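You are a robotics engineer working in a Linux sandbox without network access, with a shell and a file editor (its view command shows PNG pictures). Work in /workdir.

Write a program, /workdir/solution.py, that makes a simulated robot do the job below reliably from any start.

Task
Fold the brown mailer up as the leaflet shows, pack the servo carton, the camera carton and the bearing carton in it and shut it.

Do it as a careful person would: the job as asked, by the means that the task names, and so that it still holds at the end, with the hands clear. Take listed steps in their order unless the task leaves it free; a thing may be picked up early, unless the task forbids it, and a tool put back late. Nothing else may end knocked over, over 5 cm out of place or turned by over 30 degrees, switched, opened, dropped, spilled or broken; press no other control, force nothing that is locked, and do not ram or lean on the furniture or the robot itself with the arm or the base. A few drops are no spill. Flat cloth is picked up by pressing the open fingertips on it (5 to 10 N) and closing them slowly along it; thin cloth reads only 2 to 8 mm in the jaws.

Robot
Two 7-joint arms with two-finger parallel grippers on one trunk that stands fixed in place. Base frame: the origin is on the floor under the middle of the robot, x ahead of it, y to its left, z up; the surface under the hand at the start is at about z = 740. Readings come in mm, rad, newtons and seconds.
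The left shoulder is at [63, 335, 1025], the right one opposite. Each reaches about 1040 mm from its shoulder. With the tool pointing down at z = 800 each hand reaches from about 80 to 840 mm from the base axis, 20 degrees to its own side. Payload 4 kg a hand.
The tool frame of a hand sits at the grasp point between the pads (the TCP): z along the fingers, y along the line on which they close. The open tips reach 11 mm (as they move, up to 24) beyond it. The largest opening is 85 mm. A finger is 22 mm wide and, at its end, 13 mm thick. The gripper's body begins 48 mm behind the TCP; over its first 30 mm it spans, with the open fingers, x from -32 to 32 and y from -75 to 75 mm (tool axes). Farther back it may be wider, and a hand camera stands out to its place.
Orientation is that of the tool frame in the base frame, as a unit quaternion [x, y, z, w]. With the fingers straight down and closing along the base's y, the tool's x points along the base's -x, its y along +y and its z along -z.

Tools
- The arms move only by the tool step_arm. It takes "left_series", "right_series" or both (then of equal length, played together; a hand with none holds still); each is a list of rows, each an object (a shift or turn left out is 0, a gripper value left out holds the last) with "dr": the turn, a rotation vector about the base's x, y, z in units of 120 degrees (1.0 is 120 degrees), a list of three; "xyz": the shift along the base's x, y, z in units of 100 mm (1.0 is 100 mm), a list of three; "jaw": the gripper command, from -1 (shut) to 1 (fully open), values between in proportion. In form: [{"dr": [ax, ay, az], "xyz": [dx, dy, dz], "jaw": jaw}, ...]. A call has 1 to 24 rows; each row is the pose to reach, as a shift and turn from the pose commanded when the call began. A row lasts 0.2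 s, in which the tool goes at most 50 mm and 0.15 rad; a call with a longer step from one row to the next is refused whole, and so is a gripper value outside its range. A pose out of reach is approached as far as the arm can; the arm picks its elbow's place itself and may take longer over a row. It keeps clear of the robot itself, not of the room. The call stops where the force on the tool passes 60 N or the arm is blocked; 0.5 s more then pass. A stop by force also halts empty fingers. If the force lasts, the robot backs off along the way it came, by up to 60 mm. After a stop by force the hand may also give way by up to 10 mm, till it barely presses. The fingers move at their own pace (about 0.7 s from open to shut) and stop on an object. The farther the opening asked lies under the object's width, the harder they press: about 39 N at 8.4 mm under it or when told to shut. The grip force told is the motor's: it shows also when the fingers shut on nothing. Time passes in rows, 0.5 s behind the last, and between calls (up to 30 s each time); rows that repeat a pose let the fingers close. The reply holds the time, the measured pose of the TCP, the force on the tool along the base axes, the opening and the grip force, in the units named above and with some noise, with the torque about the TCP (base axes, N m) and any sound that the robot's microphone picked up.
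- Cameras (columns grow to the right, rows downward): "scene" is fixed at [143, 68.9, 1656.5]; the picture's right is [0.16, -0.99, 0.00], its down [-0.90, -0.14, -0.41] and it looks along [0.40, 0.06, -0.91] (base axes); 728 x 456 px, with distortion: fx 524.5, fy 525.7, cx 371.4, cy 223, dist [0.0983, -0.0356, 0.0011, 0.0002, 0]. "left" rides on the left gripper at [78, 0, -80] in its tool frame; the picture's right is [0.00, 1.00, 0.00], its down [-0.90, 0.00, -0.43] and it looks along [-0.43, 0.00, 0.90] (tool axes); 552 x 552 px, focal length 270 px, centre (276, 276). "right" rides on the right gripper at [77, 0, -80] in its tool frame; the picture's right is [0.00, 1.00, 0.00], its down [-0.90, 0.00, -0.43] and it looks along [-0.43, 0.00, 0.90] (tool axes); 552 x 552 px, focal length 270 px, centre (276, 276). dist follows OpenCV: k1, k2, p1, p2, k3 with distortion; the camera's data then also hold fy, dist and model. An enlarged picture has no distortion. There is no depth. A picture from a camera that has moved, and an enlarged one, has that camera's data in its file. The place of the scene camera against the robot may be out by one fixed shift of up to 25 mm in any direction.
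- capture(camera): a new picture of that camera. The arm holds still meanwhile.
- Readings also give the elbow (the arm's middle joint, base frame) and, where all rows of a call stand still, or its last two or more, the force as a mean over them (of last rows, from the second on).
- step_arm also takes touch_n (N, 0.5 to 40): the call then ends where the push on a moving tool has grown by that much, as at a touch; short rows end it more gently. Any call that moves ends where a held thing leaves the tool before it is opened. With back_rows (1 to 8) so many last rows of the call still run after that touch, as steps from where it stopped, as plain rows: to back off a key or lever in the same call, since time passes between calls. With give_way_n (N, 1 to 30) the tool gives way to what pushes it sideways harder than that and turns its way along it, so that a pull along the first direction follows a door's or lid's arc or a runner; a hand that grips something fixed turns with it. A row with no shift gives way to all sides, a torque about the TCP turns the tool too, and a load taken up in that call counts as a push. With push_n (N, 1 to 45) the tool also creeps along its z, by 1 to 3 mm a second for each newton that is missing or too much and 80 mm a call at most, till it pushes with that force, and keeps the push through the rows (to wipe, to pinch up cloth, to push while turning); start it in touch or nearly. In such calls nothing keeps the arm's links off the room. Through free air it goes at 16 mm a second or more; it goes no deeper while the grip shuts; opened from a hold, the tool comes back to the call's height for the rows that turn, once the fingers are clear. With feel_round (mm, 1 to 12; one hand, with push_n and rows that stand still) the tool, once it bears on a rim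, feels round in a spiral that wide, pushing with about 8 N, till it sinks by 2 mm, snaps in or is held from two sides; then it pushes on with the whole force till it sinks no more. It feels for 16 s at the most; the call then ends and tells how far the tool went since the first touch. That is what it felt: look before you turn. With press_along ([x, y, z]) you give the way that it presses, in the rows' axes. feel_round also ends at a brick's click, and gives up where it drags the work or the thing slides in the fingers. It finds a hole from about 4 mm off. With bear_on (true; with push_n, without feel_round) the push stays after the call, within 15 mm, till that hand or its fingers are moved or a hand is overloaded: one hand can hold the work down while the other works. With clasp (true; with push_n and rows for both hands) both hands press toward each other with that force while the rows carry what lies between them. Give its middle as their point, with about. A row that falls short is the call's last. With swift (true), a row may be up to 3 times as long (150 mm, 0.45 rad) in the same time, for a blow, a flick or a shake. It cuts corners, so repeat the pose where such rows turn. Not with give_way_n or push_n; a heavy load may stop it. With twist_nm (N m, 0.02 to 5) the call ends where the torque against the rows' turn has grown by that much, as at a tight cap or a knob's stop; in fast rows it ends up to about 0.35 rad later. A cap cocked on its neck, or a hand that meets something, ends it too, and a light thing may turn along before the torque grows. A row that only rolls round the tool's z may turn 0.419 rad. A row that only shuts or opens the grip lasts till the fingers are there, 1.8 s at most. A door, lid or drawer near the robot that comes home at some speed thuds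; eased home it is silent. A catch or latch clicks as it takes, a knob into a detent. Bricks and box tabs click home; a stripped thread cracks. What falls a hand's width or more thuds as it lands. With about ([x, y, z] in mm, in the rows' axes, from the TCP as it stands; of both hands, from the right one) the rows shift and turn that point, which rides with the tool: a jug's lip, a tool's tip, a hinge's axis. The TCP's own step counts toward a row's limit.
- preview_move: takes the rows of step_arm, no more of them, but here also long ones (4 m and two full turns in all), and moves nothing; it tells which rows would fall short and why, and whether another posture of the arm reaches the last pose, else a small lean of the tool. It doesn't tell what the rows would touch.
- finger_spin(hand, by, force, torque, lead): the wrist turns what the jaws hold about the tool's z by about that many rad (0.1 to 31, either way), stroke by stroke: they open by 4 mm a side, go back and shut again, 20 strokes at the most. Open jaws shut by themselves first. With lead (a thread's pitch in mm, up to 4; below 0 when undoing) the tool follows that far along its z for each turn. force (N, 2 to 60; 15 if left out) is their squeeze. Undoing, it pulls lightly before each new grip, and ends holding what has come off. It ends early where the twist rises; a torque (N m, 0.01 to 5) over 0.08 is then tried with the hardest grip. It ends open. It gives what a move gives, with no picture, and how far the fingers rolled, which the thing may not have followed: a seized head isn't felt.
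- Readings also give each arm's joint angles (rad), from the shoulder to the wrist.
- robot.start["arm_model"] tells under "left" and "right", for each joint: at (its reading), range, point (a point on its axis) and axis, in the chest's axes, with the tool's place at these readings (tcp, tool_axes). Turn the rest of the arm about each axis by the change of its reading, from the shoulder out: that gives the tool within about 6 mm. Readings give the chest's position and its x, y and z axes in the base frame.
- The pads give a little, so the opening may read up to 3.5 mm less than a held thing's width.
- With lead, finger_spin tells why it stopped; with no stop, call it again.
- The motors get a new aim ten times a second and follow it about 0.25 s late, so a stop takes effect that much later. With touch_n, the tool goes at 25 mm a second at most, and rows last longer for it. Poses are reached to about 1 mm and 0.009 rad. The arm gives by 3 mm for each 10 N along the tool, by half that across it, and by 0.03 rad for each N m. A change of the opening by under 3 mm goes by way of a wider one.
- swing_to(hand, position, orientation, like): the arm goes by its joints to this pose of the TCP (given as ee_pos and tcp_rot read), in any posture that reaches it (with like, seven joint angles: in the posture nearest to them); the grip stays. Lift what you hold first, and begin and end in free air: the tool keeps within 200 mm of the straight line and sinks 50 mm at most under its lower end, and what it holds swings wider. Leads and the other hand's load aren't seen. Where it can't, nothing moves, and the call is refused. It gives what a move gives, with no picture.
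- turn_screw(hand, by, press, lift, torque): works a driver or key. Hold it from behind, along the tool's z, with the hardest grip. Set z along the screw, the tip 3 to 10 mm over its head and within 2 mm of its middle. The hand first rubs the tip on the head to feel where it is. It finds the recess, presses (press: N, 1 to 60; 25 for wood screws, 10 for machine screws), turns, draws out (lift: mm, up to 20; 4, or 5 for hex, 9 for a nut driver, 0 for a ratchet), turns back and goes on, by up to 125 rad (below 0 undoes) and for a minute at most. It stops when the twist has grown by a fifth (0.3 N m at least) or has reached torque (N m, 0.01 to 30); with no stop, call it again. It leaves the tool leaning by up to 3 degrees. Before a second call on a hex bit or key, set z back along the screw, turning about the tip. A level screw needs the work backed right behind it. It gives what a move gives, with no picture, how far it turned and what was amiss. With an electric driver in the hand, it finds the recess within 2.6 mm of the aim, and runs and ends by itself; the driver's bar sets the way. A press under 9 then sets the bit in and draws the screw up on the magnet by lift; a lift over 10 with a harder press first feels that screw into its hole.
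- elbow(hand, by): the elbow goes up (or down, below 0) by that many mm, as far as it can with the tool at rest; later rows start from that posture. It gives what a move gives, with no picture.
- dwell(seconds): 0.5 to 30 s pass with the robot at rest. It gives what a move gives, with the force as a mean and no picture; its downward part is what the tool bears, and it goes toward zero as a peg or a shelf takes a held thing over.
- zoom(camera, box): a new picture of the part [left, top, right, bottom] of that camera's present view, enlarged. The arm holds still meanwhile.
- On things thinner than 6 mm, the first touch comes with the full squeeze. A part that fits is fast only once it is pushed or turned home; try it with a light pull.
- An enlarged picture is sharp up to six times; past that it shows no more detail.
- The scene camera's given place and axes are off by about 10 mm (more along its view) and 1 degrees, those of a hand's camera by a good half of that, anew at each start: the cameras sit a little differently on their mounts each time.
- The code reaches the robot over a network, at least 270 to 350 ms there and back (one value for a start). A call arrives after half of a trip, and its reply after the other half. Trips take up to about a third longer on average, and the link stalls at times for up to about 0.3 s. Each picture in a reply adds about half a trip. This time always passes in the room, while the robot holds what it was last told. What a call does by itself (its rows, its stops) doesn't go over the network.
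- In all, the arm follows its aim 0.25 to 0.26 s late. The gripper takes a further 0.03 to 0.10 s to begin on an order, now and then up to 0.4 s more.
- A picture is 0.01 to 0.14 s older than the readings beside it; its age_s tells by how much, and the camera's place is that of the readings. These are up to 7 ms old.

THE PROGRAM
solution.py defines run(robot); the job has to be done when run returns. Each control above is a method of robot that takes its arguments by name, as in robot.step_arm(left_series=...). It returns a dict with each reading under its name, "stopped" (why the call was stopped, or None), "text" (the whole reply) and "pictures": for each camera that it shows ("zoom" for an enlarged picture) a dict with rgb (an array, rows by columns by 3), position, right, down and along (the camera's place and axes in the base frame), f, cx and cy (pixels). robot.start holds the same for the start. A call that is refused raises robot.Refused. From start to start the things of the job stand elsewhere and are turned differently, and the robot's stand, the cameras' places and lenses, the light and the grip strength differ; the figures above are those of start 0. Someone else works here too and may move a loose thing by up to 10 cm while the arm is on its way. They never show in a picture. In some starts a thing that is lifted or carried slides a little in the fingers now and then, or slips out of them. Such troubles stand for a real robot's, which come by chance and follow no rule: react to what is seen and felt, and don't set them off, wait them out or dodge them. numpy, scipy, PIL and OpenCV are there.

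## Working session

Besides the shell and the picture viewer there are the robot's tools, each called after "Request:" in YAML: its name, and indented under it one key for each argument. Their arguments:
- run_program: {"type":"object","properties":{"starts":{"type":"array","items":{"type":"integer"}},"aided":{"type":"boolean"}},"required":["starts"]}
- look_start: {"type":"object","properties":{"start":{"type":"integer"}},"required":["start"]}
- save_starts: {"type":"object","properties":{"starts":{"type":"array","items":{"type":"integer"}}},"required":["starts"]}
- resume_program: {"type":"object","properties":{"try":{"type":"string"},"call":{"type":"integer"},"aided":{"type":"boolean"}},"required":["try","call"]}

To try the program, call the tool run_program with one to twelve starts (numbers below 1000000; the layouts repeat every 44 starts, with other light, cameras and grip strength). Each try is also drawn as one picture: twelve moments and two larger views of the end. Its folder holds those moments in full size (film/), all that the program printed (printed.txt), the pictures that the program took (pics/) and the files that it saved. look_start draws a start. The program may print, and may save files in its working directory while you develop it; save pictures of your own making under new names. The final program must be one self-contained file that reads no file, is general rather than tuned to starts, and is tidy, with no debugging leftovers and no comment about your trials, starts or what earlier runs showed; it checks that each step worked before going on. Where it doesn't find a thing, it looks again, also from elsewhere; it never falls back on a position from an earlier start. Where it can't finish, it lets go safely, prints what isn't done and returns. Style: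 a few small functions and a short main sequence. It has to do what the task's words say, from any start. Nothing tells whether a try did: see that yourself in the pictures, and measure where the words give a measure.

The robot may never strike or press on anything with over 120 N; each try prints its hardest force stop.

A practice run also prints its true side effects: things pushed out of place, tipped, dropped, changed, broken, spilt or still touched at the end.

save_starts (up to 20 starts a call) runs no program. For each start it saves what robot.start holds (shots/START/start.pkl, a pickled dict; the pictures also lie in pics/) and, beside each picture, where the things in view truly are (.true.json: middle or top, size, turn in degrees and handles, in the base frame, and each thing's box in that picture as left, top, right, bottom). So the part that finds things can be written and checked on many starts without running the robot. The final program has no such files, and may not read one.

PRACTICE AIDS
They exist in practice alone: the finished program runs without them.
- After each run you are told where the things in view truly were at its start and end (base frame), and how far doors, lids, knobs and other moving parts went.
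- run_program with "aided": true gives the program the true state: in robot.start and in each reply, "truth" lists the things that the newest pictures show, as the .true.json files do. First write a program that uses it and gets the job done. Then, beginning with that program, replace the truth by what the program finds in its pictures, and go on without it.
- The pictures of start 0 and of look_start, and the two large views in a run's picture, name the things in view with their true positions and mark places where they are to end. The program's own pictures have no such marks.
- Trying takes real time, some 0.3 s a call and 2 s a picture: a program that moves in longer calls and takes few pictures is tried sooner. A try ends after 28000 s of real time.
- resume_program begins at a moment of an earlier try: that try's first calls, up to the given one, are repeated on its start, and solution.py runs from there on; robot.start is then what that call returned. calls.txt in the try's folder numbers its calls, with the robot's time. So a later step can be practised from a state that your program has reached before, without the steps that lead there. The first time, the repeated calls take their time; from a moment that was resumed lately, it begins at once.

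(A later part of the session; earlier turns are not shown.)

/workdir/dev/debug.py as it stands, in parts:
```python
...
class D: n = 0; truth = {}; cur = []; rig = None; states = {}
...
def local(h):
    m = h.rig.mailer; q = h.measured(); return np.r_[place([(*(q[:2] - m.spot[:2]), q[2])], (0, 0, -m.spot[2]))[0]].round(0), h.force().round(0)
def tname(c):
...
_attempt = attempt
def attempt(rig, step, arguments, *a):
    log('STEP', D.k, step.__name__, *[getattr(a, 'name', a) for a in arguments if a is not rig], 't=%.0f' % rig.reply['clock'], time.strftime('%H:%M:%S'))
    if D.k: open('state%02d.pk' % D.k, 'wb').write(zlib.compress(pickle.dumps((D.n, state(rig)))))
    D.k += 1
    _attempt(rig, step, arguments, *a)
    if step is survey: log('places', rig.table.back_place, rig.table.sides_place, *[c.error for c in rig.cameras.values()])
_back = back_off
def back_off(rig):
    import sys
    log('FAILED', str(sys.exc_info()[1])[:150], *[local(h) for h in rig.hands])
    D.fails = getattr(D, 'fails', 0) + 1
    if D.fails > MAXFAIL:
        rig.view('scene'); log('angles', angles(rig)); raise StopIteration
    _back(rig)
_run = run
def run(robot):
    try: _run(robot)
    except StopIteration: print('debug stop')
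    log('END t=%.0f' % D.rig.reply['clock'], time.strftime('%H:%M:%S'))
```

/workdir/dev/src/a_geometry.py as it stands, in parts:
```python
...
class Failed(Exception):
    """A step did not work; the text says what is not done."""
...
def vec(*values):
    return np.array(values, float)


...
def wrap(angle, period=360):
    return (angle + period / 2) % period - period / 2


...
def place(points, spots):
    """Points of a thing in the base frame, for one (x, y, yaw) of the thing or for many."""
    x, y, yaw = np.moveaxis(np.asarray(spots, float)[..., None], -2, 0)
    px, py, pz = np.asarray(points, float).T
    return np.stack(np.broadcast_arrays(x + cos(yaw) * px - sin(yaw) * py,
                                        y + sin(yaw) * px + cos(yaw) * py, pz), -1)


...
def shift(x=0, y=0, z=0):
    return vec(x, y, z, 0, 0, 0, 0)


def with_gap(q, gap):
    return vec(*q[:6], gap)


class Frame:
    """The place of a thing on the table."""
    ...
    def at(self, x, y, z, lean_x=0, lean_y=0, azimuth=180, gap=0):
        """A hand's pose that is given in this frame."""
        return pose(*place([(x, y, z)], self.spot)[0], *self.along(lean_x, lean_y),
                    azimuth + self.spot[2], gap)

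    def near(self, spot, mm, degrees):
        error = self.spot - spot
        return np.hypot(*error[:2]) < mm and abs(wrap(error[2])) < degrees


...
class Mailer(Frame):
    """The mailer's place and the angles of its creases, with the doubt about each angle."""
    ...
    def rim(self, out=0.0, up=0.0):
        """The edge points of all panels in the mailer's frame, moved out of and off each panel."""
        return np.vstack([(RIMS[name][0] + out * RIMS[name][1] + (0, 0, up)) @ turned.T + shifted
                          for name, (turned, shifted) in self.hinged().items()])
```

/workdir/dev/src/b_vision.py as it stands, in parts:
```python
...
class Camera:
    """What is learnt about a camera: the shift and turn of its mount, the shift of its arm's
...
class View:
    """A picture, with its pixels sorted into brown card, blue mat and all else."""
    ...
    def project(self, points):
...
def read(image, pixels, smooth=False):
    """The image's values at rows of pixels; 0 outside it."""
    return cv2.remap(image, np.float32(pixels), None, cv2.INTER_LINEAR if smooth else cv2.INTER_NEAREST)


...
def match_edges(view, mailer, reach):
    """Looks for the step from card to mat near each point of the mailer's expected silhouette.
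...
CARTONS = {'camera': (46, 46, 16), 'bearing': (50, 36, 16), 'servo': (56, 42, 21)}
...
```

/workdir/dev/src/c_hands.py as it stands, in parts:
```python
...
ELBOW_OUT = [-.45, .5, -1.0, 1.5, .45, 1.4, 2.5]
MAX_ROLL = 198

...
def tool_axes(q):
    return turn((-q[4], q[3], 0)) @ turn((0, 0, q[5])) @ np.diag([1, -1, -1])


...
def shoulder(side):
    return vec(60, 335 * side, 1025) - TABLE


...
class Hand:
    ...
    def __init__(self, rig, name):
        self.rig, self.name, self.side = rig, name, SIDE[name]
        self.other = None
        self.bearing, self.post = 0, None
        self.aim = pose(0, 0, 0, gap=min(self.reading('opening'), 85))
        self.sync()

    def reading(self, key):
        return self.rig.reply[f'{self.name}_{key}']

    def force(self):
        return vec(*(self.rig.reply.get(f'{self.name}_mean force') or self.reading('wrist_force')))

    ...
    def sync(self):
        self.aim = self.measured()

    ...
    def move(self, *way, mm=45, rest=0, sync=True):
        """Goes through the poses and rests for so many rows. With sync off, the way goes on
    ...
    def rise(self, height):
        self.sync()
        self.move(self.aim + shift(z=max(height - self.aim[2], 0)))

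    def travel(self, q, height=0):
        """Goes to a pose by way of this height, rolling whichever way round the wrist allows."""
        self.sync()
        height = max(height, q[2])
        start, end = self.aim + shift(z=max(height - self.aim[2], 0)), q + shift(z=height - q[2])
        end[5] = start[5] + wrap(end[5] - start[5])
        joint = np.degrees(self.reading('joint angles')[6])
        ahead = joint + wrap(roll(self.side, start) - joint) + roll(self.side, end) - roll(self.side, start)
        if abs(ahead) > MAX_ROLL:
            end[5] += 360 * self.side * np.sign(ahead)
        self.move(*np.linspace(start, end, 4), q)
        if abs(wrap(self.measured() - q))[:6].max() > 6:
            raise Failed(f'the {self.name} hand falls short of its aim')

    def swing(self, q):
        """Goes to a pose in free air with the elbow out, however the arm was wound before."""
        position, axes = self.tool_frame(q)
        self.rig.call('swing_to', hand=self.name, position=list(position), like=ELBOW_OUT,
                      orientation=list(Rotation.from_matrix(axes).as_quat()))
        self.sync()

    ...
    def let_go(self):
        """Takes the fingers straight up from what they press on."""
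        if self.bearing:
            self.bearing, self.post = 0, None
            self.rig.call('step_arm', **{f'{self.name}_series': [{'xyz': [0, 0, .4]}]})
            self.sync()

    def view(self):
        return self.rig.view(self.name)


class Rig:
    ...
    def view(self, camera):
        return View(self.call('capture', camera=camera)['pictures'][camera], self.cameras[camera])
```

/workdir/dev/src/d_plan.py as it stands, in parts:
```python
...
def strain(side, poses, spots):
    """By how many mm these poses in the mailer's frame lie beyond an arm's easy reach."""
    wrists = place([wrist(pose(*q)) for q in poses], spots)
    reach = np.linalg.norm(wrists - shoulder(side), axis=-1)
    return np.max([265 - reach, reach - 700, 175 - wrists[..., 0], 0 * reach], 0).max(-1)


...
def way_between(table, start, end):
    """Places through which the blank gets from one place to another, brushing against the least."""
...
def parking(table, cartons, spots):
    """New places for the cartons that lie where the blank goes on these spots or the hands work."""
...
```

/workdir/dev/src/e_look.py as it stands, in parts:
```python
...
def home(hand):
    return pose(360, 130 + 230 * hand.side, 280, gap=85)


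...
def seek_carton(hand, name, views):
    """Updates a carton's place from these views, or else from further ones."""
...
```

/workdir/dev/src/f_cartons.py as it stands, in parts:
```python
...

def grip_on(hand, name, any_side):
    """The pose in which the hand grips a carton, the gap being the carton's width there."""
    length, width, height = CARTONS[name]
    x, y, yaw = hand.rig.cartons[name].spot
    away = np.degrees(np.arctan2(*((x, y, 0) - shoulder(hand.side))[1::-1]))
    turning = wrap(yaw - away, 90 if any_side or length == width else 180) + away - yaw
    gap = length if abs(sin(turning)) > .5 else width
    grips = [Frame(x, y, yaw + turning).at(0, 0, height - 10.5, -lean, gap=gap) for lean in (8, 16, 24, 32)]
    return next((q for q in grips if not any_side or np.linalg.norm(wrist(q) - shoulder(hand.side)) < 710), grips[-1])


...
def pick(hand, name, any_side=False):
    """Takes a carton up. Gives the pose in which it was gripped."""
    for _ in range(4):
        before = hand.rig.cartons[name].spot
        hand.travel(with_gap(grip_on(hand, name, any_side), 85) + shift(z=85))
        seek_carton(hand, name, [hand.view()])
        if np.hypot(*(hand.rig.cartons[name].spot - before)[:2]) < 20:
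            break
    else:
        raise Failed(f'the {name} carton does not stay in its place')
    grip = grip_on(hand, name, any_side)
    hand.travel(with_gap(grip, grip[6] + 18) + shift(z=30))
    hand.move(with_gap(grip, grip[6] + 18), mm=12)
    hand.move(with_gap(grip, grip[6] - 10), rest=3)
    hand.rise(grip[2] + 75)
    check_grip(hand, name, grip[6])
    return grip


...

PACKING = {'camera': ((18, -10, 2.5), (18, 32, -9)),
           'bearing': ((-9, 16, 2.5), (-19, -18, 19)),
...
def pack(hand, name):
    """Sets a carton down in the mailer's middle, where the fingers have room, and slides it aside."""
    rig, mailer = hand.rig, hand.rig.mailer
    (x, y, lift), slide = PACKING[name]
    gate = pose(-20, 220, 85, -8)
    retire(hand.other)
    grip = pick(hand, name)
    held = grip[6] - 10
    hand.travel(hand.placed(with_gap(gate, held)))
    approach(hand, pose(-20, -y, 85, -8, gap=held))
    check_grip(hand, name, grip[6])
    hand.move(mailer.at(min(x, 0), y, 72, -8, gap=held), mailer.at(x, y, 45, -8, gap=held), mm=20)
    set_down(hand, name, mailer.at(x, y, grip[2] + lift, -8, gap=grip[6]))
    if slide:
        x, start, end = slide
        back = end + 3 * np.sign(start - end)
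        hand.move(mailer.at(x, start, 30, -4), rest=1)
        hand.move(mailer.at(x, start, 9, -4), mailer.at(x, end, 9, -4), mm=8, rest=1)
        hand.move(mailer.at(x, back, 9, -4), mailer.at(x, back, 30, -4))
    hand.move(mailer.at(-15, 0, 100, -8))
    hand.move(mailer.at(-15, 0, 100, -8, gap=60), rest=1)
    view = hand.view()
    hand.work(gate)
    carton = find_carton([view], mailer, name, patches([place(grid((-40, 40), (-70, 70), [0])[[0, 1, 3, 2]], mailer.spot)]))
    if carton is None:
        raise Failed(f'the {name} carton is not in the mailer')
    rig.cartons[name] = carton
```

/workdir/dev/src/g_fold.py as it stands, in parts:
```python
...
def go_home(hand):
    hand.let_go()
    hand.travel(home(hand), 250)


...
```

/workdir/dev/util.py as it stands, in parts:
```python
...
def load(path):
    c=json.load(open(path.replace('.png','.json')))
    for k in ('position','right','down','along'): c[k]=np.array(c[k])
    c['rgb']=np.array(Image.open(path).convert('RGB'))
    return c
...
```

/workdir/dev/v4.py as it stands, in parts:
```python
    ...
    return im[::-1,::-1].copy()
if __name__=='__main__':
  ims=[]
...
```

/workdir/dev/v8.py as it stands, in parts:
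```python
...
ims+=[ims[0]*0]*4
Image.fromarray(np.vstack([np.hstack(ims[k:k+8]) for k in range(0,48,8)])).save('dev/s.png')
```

```bash
cd /workdir; W=150 dev/lg 053
```

```text
== 053_start0
#0 STEP 0 survey t=0 15:04:25
#19   fit 7 m 0.95 d 1.4 [421.8 214.4  16.3] err [ 0.8 -0.6  0.3] 
#19 places [435. 190.  15.] [490. 195.   8.] [-0.5 -7.3 -1.8  0.1  0.   0.3  1.4  0.3  0.2] [-8.5 -1.7 -3.2  0.  -1.   0.2 -0.3  1.4 -0.3] [ 2.6  2.4 
#19 STEP 1 make_room t=61 15:05:05
#21   carton camera [ 634.5 -146.    -3. ] err [ 2.5 -2.  12. ] ('in', array([ 103.9, -403.3,    8. ]), 0)
#21   carton bearing [490.  -91.  126.8] err [ 2.  -1.   0.8] ('in', array([ -19.7, -311.7,    8. ]), 0)
#21   carton servo [625.  -18.   58.5] err [ 1.   0.  -0.5] ('in', array([ 130.9, -279.9,   10. ]), 0)
#23   carton servo [625.5 -18.5  58.5] err [ 1.5 -0.5 -0.5] ('in', array([ 130.9, -279.9,   10. ]), 0)
#28 FAILED the right hand falls short of its aim (array([-20., 157., 281.]), array([ 0., -0.,  1.])) (array([ 145., -295.,   73.]), array([-1.,  1.,  
#38   carton camera [ 633.5 -149.5   54. ] err [  1.5  -5.5 -21. ] ('in', array([ 103.9, -403.3,    8. ]), 0)
#38   carton bearing [490.  -90.5 126.8] err [ 2.  -0.5  0.8] ('in', array([ -19.7, -311.7,    8. ]), 0)
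#38   carton servo [643.5 -28.   57. ] err [1.5 0.  1. ] ('in', array([ 145.5, -294.5,   10. ]), 0)
#40   carton servo [643.  -29.   56.2] err [ 1.  -1.   0.2] ('in', array([ 145.5, -294.5,   10. ]), 0)
#45 FAILED the right hand falls short of its aim (array([-18., 157., 280.]), array([0., 1., 1.])) (array([ 156., -310.,   69.]), array([-0., -0., -1.]
#46 angles 
#46 END t=120 15:05:37
== 053_start21
#0 STEP 0 survey t=0 15:04:26
#19   fit 7 m 1.00 d 1.5 [457.4 125.1  -1.5] err [ 1.4 -0.9  0.5] 
#19 places [430. 140.   5.] [465. 145.  12.] [ 4.1 -2.2 -5.5  0.7  0.3 -0.3 -0.1 -0.9  1.9] [ 0.9  3.  -1.1 -0.3 -0.  -0.2  0.2  0.5  0.6] [-8.8 -2.6 
#19 STEP 1 make_room t=48 15:05:01
#21   carton camera [ 595.  -196.    17.2] err [ 2.  -1.   1.2] ('in', array([ 148.1, -316. ,    8. ]), 0)
#21   carton bearing [ 417.5 -192.    54. ] err [ 3.5 -2.  -1. ] ('in', array([ -30.9, -317.3,    8. ]), 0)
#21   carton servo [ 517.5 -162.    57. ] err [ 2.5 -1.   0. ] ('in', array([  69. , -284.8,   10. ]), 0)
#21 STEP 2 raise_front t=62 15:05:07
#24   fit 1 m 0.92 d 0.2 [456.9 125.4  -1.5] err [ 0.9 -0.6  0.5] 
#29   fit 1 m 0.99 d 0.2 [458.3 124.7  -1.5] err [ 2.3 -1.3  0.5] 
#32 STOP stopped in row 5 (right hand): the force on the tool passed its limit at 60 N (the readings are from (array([-122.,   31.,   -2.]), array([ 1
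#42   fit 1 m 1.22 d 0.4 [468.6 127.5  -3.7] err [ 2.6 -1.5  0.3] 
#42  confirm front 15 | Fr 15/15
#42 FAILED the front crease stands at 15 degrees (array([-149.,   22.,   33.]), array([-0.,  0.,  1.])) (array([ 27., -18.,   1.]), array([ 2., -3., 2
#47 held-stop
#54   fit 1 m 0.97 d 0.2 [465.9 127.6  -3.6] err [ 0.9 -0.4  0.4] 
#59   fit 1 m 1.21 d 0.3 [467.3 127.3  -3.5] err [ 2.3 -1.7  0.5] 
#68   fit 1 m 1.12 d 0.5 [472.5 128.6  -4.9] err [ 2.5 -1.4  0.1] 
#68  confirm front 30 | Fr 29/30
#69 held-stop
#71   fit 1 m 0.94 d 0.4 [470.2 129.2  -4.8] err [ 1.2 -0.8  0.2] 
#76   fit 1 m 1.05 d 0.3 [471.3 128.3  -4.9] err [ 2.3 -1.7  0.1] 
#85   fit 1 m 1.01 d 0.3 [473.5 128.6  -5.5] err [ 1.5 -1.4  0.5] 
#85  confirm front 85 | Fr 88/85 LFE -7/-0 RFE -7/-0
#87 held-stop
#89 STEP 3 make_room t=218 15:07:15
#91   carton camera [ 595.5 -196.5   14.2] err [ 2.5 -1.5 -1.8] ('in', array([ 154.3, -310.6,    8. ]), 0)
#91   carton bearing [ 417.  -192.    56.2] err [ 3.  -2.   1.2] ('in', array([ -24.2, -324.3,    8. ]), 0)
#91   carton servo [ 517. -162.   57.] err [ 2. -1.  0.] ('in', array([  73.2, -284.9,   10. ]), 0)
#91 STEP 4 move_to back_place t=220 15:07:17
#94   fit 1 m 0.85 d 0.4 [472.6 129.6  -5.6] err [ 0.6 -0.4  0.4] 
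#101   fit 1 m 1.14 d 0.3 [428.  138.8   5.2] err [ 0.  -0.2  0.2] 
#101 STEP 5 raise_back left t=238 15:07:32
#103   fit 1 m 1.13 d 0.2 [428.6 138.7   5.2] err [ 0.6 -0.3  0.2] 
#109   fit 1 m 1.02 d 0.4 [430.  137.7   5.3] err [ 2.  -2.3  0.3] 
#121   fit 1 m 1.21 d 0.5 [428.6 138.7   5.8] err [ 2.6 -1.3 -0.2] 
#121  confirm tuck 31 | Fr 88/83 Tu 29/31 LFE -7/-0 RFE -7/-0
#123 held-stop
#125   fit 1 m 1.05 d 0.4 [427.8 139.4   5.7] err [ 0.8 -0.6 -0.3] 
#130   fit 1 m 1.01 d 0.3 [428.5 138.9   5.9] err [ 1.5 -1.1 -0.1] 
#142   fit 1 m 1.19 d 0.5 [430.3 141.1   5.5] err [1.3 0.1 0.5] 
#142  confirm back 81 | Fr 87/88 Ba 82/81 Li 8/8 LFE -7/-0 LW 0/5 RFE -7/-1
#144 held-stop
#145 STEP 6 move_to sides_place t=347 15:09:19
#148   fit 1 m 1.57 d 0.6 [425.6 140.6   5.5] err [-2.4 -0.4  0.5] 
#156   fit 1 m 1.31 d 0.4 [461.6 144.1  12.4] err [-2.4 -0.9  0.4] 
#156 STEP 7 fold_ear left back t=365 15:09:34
#159   fit 1 m 0.77 d 0.3 [465.  144.6  11.9] err [ 1.  -0.4 -0.1] 
#165   fit 1 m 0.93 d 0.2 [465.7 145.2  12. ] err [ 1.7 -0.8 -0. ] 
#173   fit 1 m 0.89 d 0.2 [466.1 145.5  11.9] err [ 1.1 -0.5 -0.1] 
#173  confirm left back ear 88 | Fr 88/88 Ba 76/76 Li 7/7 LBE 90/88 RFE -7/-1
#173 STEP 8 fold_ear left front t=401 15:10:09
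#175   fit 1 m 0.82 d 0.2 [466.1 145.7  11.7] err [ 1.1 -1.3 -0.3] 
#183   fit 1 m 0.94 d 0.2 [466.2 146.4  11.6] err [ 1.2 -0.6 -0.4] 
#183  confirm left front ear 88 | Fr 79/79 Ba 76/75 Li 7/7 LFE 89/88 LBE 90/88 RFE -7/-2
#183 STEP 9 fold_ear right back t=425 15:10:33
#187   fit 1 m 0.98 d 0.3 [465.8 144.7  11.8] err [ 1.8 -1.3 -0.2] 
#192   fit 1 m 0.79 d 0.4 [466.2 144.7  11.8] err [ 1.2 -1.3 -0.2] 
#200   fit 1 m 0.72 d 0.4 [466.  144.7  11.8] err [ 1.  -0.3 -0.2] 
#200  confirm right back ear 88 | Fr 79/80 Ba 72/72 Li 7/6 LFE 89/97 LBE 90/95 RFE -7/-2 RBE 88/88
#200 STEP 10 fold_ear right front t=461 15:11:05
#202   fit 1 m 0.67 d 0.3 [466.5 144.5  11.7] err [ 1.5 -0.5 -0.3] 
#210   fit 1 m 0.82 d 0.2 [466.4 144.7  11.8] err [ 1.4 -0.3 -0.2] 
#210  confirm right front ear 88 | Fr 80/76 Ba 72/72 Li 7/6 LFE 89/98 LBE 90/95 RFE 88/88 RBE 88/88
#210 STEP 11 square_walls right t=486 15:11:28
#212   fit 1 m 0.96 d 0.9 [466.5 145.9  11.7] err [ 1.5  0.9 -0.3] 
#221   fit 1 m 1.12 d 0.2 [466.7 144.   11.8] err [ 0.7 -1.  -0.2] 
#221  confirm back 82 | Fr 88/79 Ba 82/82 Li 6/5 LFE 89/98 LBE 90/92 RFE 88/88 RBE 88/88 RW 3/2
#221 STEP 12 raise_side right t=506 15:11:49
#223   fit 1 m 1.00 d 0.5 [466.6 144.4  11.7] err [ 0.6 -0.6 -0.3] 
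#232   fit 1 m 1.00 d 0.7 [466.5 144.5  11.6] err [ 0.5 -0.5 -0.4] 
#232  confirm right inner 26 | Fr 88/81 Ba 82/83 Li 6/5 LFE 89/98 LBE 90/92 RFE 88/88 RBE 88/88 RI 26/26
#234   fit 1 m 1.26 d 0.4 [466.6 144.9  11.8] err [ 0.6 -0.1 -0.2] 
#244   fit 1 m 1.28 d 0.3 [467.3 143.4  11.5] err [ 1.3 -1.6 -0.5] 
#244  confirm right outer 43 | Fr 88/79 Ba 82/82 Li 6/5 LFE 89/98 LBE 90/92 RFE 88/88 RBE 88/88 RO 43/43 RI 25/27
#244 STEP 13 raise_side left t=549 15:12:41
#248   fit 1 m 1.18 d 0.3 [466.5 144.8  11.7] err [ 1.5 -0.2 -0.3] 
#253   fit 1 m 1.00 d 0.6 [466.9 144.9  11.7] err [ 1.9 -1.1 -0.3] 
#262   fit 1 m 1.06 d 0.8 [468.1 143.9  12.1] err [ 2.1 -1.1  0.1] 
#262  confirm left inner 24 | Fr 88/83 Ba 81/82 Li 6/5 LFE 89/98 LBE 90/92 LI 24/24 RFE 88/88 RBE 88/90 RO 42/43
#264   fit 1 m 1.31 d 0.4 [468.2 143.5  12.2] err [ 1.2 -1.5  0.2] 
#274   fit 1 m 1.05 d 0.3 [468.5 145.3  12.3] err [ 1.5 -1.7  0.3] 
#274  confirm left outer 43 | Fr 88/81 Ba 81/82 Li 6/5 LFE 89/98 LBE 90/92 LO 44/43 LI 24/26 RFE 88/88 RBE 88/90 RO 42/43 RI 25/27
#274 STEP 14 lock_side left t=605 15:13:40
#276   fit 1 m 0.95 d 0.5 [468.5 146.   12.5] err [ 1.5 -1.   0.5] 
#281 held-stop
#285 held-stop
#293 HEARD heard: click
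#298   fit 1 m 1.07 d 0.3 [470.5 145.3  11.5] err [ 1.5 -1.7  0.5] 
#298  confirm left outer 89 | Fr 88/80 Ba 83/83 Li 6/5 LFE 89/98 LBE 89/92 LO 90/89 LR 84/86 LI 96/94 RFE 88/88 RBE 88/90 RO 42/42
#298 STEP 15 lock_side right t=659 15:14:37
#302   fit 1 m 1.25 d 0.3 [468.9 144.6  11.4] err [ 0.9 -1.4  0.4] 
#307   fit 1 m 1.09 d 0.6 [468.6 145.   11.3] err [ 0.6 -1.   0.3] 
#320 HEARD heard: click
#326   fit 1 m 1.20 d 0.2 [469.9 143.9  11.4] err [ 1.9 -1.1  0.4] 
#326  confirm right outer 89 | Fr 88/79 Ba 83/83 Li 6/6 LFE 89/98 LBE 89/93 LO 90/88 LR 83/86 LI 96/94 RFE 89/88 RBE 89/91 RO 90/89 RR 82/86 RI 98/94
#326 STEP 16 pack right camera t=719 15:15:36
#330   carton camera [ 594.  -195.5   15.8] err [ 1.  -0.5 -0.2] ('in', array([  57.8, -357.6,    8. ]), 0)
#334 FAILED the camera carton is not in the fingers (array([-20., 219., 141.]), array([-0., -0., -0.])) (array([  55., -357.,   81.]), array([ 0., -0.
#335 angles Li 6/6 LO 90/88 LR 83/86 LI 96/94
#335 END t=736 15:15:46
15:16
```

```bash
cd /workdir; sed -n 20,30p runs/053_start0/calls.txt | cut -c1-400; ls runs/053_start0/pics | head -20; cat runs/053_start0/pics/$(ls runs/053_start0/pics | grep json | tail -1) | head -c 900
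```

```text
20 74.8 s step_arm
21 75.2 s capture
22 79.6 s step_arm
23 80.1 s capture
24 82.4 s step_arm
25 83.9 s step_arm
26 85.6 s step_arm
27 86.9 s step_arm
28 88.7 s step_arm
29 90.2 s step_arm
30 91.2 s step_arm
000_left.json
000_left.png
000_right.json
000_right.png
000_scene.json
000_scene.png
004_scene.json
004_scene.png
006_left.json
006_left.png
009_left.json
009_left.png
011_left.json
011_left.png
017_right.json
017_right.png
020_right.json
020_right.png
022_right.json
022_right.png
{"position": [143.0, 68.9, 1656.5], "right": [0.1581, -0.9874, 0.0], "down": [-0.9019, -0.1444, -0.4071], "along": [0.4019, 0.0644, -0.9134], "f": 524.5, "cx": 371.4, "cy": 223.0, "fy": 525.7, "dist": [0.0983, -0.0356, 0.0011, 0.0002, 0], "model": "radial", "age_s": 0.125}
```

View /workdir/runs/053_start0/film.png

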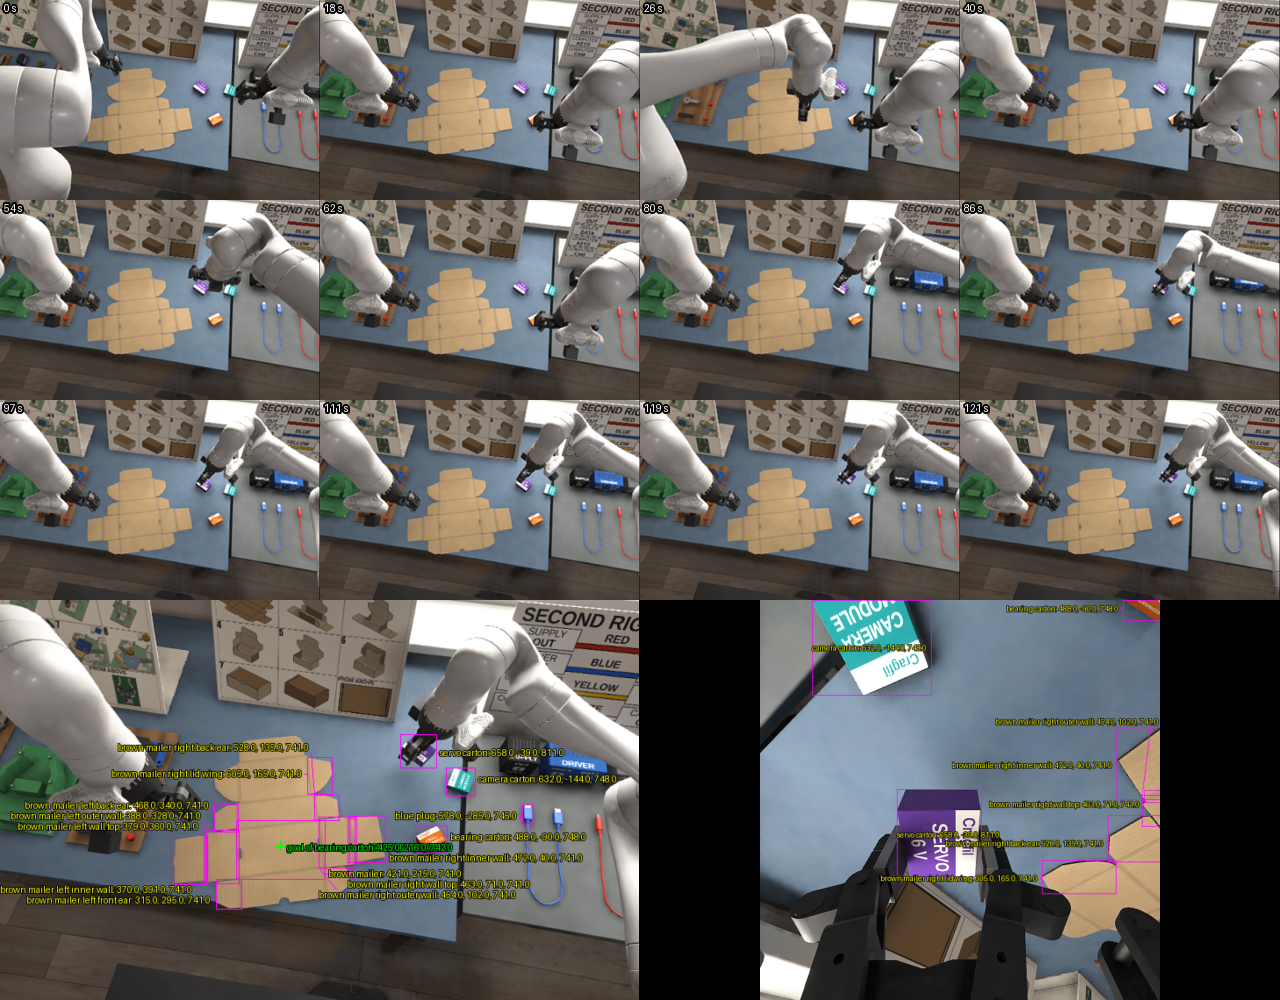

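```bash
cd /workdir; cat > dev/ov.py <<'E'
import sys,time,pickle,glob,os,json,zlib
exec(''.join(open(f).read() for f in sorted(glob.glob('dev/src/[abcd]_*.py'))))
from PIL import Image
np.set_printoptions(precision=1,suppress=True,linewidth=200)
def rundir(r): return glob.glob('runs/'+r.replace('_','_start')+('' if '_' in r else '*'))[0]
def load_state(r,k):
    n,s=pickle.loads(zlib.decompress(open(rundir(r)+'/state%02d.pk'%k,'rb').read())); cams={}
    for name,(e,c) in s['cams'].items(): cams[name]=Camera(); cams[name].error,cams[name].cast=e,c
    m=Mailer(*s['m'][0],s['m'][1]); m.doubt=s['m'][2]; return n,cams,m,s
def load_view(r,n,cams):
    f=glob.glob(rundir(r)+'/pics/%03d_*.png'%(n-1))[0]; p=json.load(open(f[:-4]+'.json')); p['rgb']=np.array(Image.open(f).convert('RGB'))
    for k in ('position','right','down','along'): p[k]=np.array(p[k])
    return View(p,cams[f.split('_')[-1][:-4]])
def draw(v,m,reach=4,dim=True):
    im=np.array(v.picture['rgb']).copy(); k=v.kind
    if dim: im[k==0]=im[k==0]//2+np.uint8([0,30,0])
    f,way,seen,noise,n=match_edges(v,m,reach); px=v.project(place(m.rim(),m.spot))
    for p in px:
        if abs(p).max()<2000: cv2.circle(im,(int(round(p[0])),int(round(p[1]))),0,(255,255,255),-1)
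    for p in px[f]: cv2.circle(im,(int(round(p[0])),int(round(p[1]))),1,(255,0,0),-1)
    return im
def sheet(ims,cols=3):
    ims=[np.pad(i,((0,552-i.shape[0]),(0,0),(0,0)))[:,(i.shape[1]-552)//2:][:,:552] for i in ims]; ims+=[ims[0]*0]*(-len(ims)%cols)
    Image.fromarray(np.vstack([np.hstack(ims[k:k+cols]) for k in range(0,len(ims),cols)])).save('dev/s.png')
if __name__=='__main__':
    r=sys.argv[1]; ims=[]
    for a in sys.argv[2:]:
        n,k=map(int,a.split(':')); _,cams,m,s=load_state(r,k); v=load_view(r,n,cams); ims.append(draw(v,m))
    sheet(ims)
E
ls runs/053_start21/pics | grep png | tr '\n' ' '; python3 dev/ov.py 053_21 219:12 198:10 324:16
```

```text
000_left.png 000_right.png 000_scene.png 004_scene.png 006_left.png 009_left.png 011_left.png 017_right.png 019_right.png 022_right.png 028_right.png 032_right.png 038_left.png 053_left.png 054_right.png 055_scene.png 071_right.png 077_left.png 085_left.png 086_right.png 087_scene.png 090_right.png 096_left.png 105_left.png 106_right.png 107_scene.png 114_right.png 118_right.png 125_right.png 128_right.png 134_left.png 146_left.png 147_right.png 148_scene.png 152_right.png 158_left.png 169_left.png 170_right.png 171_scene.png 177_right.png 186_right.png 190_right.png 196_left.png 203_left.png 204_right.png 205_scene.png 207_left.png 214_left.png 215_right.png 216_scene.png 220_left.png 225_right.png 232_right.png 233_left.png 234_scene.png 236_right.png 242_right.png 243_left.png 244_scene.png 246_right.png 253_right.png 254_left.png 255_scene.png 257_right.png 264_right.png 265_left.png 266_scene.png 268_right.png 276_right.png 277_left.png 278_scene.png 282_right.png 287_left.png 295_left.png 296_right.png 297_scene.png 299_left.png 307_left.png 308_right.png 309_scene.png 311_left.png 332_left.png 333_right.png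 334_scene.png 338_left.png 343_right.png 361_right.png 362_left.png 363_scene.png 367_right.png 372_scene.png Traceback (most recent call last):
  File "/workdir/dev/ov.py", line 28, in <module>
    n,k=map(int,a.split(':')); _,cams,m,s=load_state(r,k); v=load_view(r,n,cams); ims.append(draw(v,m))
                                                             ~~~~~~~~~^^^^^^^^^^
  File "/workdir/dev/ov.py", line 11, in load_view
    f=glob.glob(rundir(r)+'/pics/%03d_*.png'%(n-1))[0]; p=json.load(open(f[:-4]+'.json')); p['rgb']=np.array(Image.open(f).convert('RGB'))
      ~~~~~~~~~~~~~~~~~~~~~~~~~~~~~~~~~~~~~~~~~~~~~^^^
IndexError: list index out of range
```

View /workdir/dev/s.png

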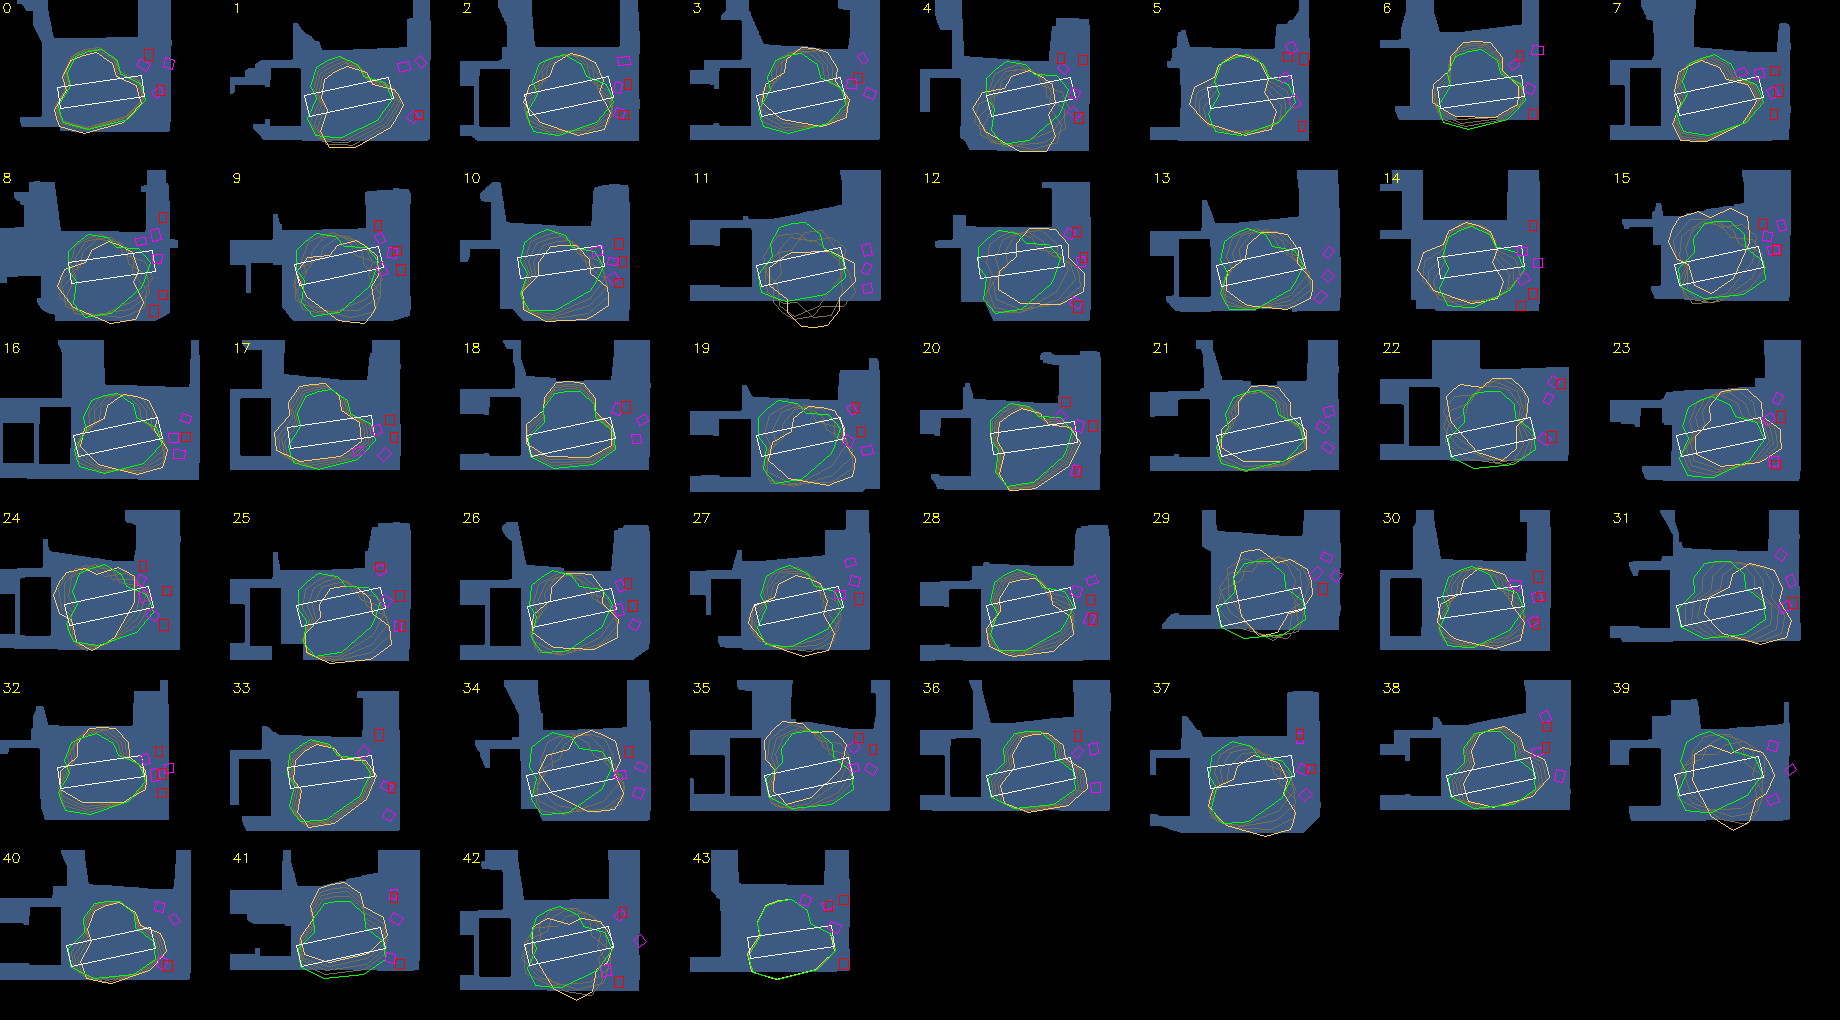

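```bash
cd /workdir; python3 - <<'E'
p='dev/ov.py'; s=open(p).read()
s=s.replace("""    f=glob.glob(rundir(r)+'/pics/%03d_*.png'%(n-1))[0];""","""    caps=[int(l.split()[0]) for l in open(rundir(r)+'/calls.txt') if l.split()[-1] in('capture','zoom')]; fs=sorted(f for f in glob.glob(rundir(r)+'/pics/*.png') if '/000_' not in f); fs=dict(zip(caps[::-1],fs[::-1]))
    f=fs[n];""")
open(p,'w').write(s)
E
python3 dev/ov.py 053_21 219:12 198:10 324:16
```

```text
(no output)
```

View /workdir/dev/s.png

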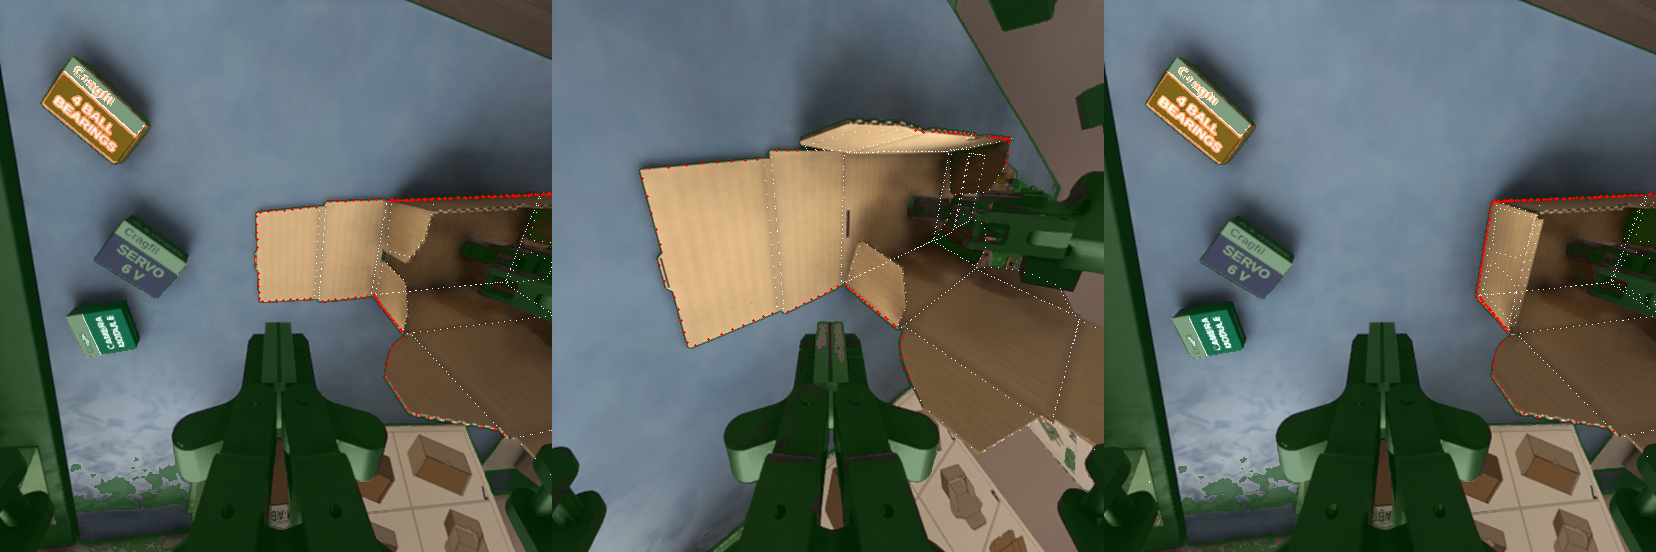

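```bash
cd /workdir; python3 - <<'E'
p='dev/src/c_hands.py'; s=open(p).read()
s=s.replace("MAX_ROLL = 198","ROLL_RANGE = (-197, 176)")
s=s.replace("if abs(ahead) > MAX_ROLL:","if not ROLL_RANGE[0] < ahead < ROLL_RANGE[1]:")
s=s.replace("self.bearing, self.post = 0, None\n        self.aim","self.bearing, self.post, self.taken_at = 0, None, None\n        self.aim")
open(p,'w').write(s)
p='dev/src/f_cartons.py'; s=open(p).read()
a=s.index('def grip_on'); b=s.index('PACKING =')
s=s[:a]+'''def bearing_of(hand, spot):
    x, y = spot[:2] - shoulder(hand.side)[:2]
    return np.degrees(np.arctan2(y, x))


def grip_on(hand, name, any_side):
    """The easiest pose in which to grip a carton; its gap is the carton's width there."""
    def cost(option):
        quarter, lean = option
        off = wrap(yaw + 90 * quarter - bearing_of(hand, vec(x, y)))
        return abs(off + 20) + lean + 4 * strain(hand.side, [grip(*option)], (0, 0, 0))

    def grip(quarter, lean):
        return Frame(x, y, yaw + 90 * quarter).at(0, 0, height - 10.5, -lean, gap=(width, length)[quarter % 2])

    length, width, height = CARTONS[name]
    x, y, yaw = hand.rig.cartons[name].spot
    quarters = range(0, 4, 1 if any_side or length == width else 2)
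    return grip(*min(itertools.product(quarters, (8, 16, 24, 32) if any_side else [8]), key=cost))


def check_grip(hand, name):
    if abs(hand.reading('opening') - hand.taken_at[6]) > 4:
        raise Failed(f'the {name} carton is not in the fingers')


def pick(hand, name, any_side=False):
    """Takes a carton up, once it is seen to lie still from high up and from close above."""
    cartons, still = hand.rig.cartons, 0
    for _ in range(8):
        before = cartons[name].spot
        hand.travel(with_gap(grip_on(hand, name, any_side), 85) + shift(z=30 if still else 85))
        seek_carton(hand, name, [hand.view()])
        still = still + 1 if cartons[name].near(before, 12, 360) else 0
        if still == 2:
            break
    else:
        raise Failed(f'the {name} carton does not stay in its place')
    grip = grip_on(hand, name, any_side)
    hand.travel(with_gap(grip, grip[6] + 18) + shift(z=25))
    hand.move(with_gap(grip, grip[6] + 18), mm=10)
    hand.taken_at = grip
    hand.move(with_gap(grip, grip[6] - 10), rest=3)
    hand.rise(grip[2] + 75)
    check_grip(hand, name)


def set_down(hand, q):
    """Lowers the held carton to this pose and lets go of it."""
    width = hand.reading('opening')
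    hand.move(with_gap(q, width - 10) + shift(z=10), mm=20)
    hand.move(with_gap(q, width - 10), mm=4)
    hand.taken_at = None
    hand.move(with_gap(q, width + 5), rest=2, sync=False)
    hand.rise(36)


def park(hand, name, spot):
    pick(hand, name, any_side=True)
    z, lean = hand.taken_at[2] + .5, np.hypot(*hand.taken_at[3:5])
    q = Frame(*spot[:2], bearing_of(hand, spot) - 15).at(0, 0, z, -lean, gap=hand.aim[6])
    hand.travel(q + shift(z=35), 60)
    check_grip(hand, name)
    set_down(hand, q)
    hand.rise(90)
    hand.rig.cartons[name] = Frame(*spot)


def make_room(rig):
    """Moves the cartons that lie where the mailer is to go."""
    hand, table = rig.right, rig.table
    for _ in range(5):
        go_home(hand)
        views = [hand.view()]
        for name in CARTONS:
            seek_carton(hand, name, views)
        ways = [way_between(table, *ends) for ends in ((rig.mailer.spot, table.back_place),
                                                       (table.back_place, table.sides_place))]
        moves = parking(table, rig.cartons, np.vstack(ways))
        if not moves:
            return
        for name, spot in moves.items():
            park(hand, name, spot)
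    raise Failed('the cartons stay in the way')


'''+s[b:]
s=s.replace('''    grip = pick(hand, name)
    held = grip[6] - 10
''','''    pick(hand, name)
    held = hand.aim[6]
''').replace("check_grip(hand, name, grip[6])","check_grip(hand, name)").replace("set_down(hand, name, mailer.at(x, y, grip[2] + lift, -8, gap=grip[6]))","set_down(hand, mailer.at(x, y, hand.taken_at[2] + lift, -8))")
open(p,'w').write(s)
p='dev/src/h_main.py'; s=open(p).read()
a=s.index('def back_off'); b=s.index('def attempt')
s=s[:a]+'''def back_off(rig):
    """Puts a held carton back, opens the fingers, draws both hands off the work and takes them home."""
    for hand in sorted(rig.hands, key=lambda hand: hand.bearing):
        hand.let_go()
        if hand.taken_at is not None and hand.reading('opening') > hand.aim[6] + 4:
            hand.travel(with_gap(hand.taken_at, hand.aim[6]) + shift(z=35), 230)
            set_down(hand, hand.taken_at + shift(z=1))
        hand.taken_at = None
        hand.sync()
        q = with_gap(hand.aim, min(hand.reading('opening') + 12, 85))
        hand.move(q, rest=2)
        hand.move(q - shift(*tool_axes(q)[:, 2] * np.clip(200 - q[2], 0, 50)), mm=20)
        hand.rise(250)
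        hand.swing(home(hand))


'''+s[b:]
open(p,'w').write(s)
p='dev/debug.py'; s=open(p).read()
s=s.replace("*[local(h) for h in rig.hands])\n    D.fails","*[local(h) for h in rig.hands], *[np.degrees(h.reading('joint angles')).round() for h in rig.hands])\n    D.fails")
s=s.replace("round(0))[0]].round(0), h.force().round(0)","")
s=s.replace("""return np.r_[place([(*(q[:2] - m.spot[:2]), q[2])], (0, 0, -m.spot[2]))[0]].round(0), h.force().round(0)""","""return '%s F%s' % (place([(*(q[:2] - m.spot[:2]), q[2])], (0, 0, -m.spot[2]))[0].round().astype(int), h.force().round().astype(int))""")
open(p,'w').write(s)
E
sed -i 's/^def bearing_of/def direction_to/; s/bearing_of(/direction_to(/g' dev/src/f_cartons.py
dev/mk 0: fail=3
```

```text
1388 lines 15:19
```

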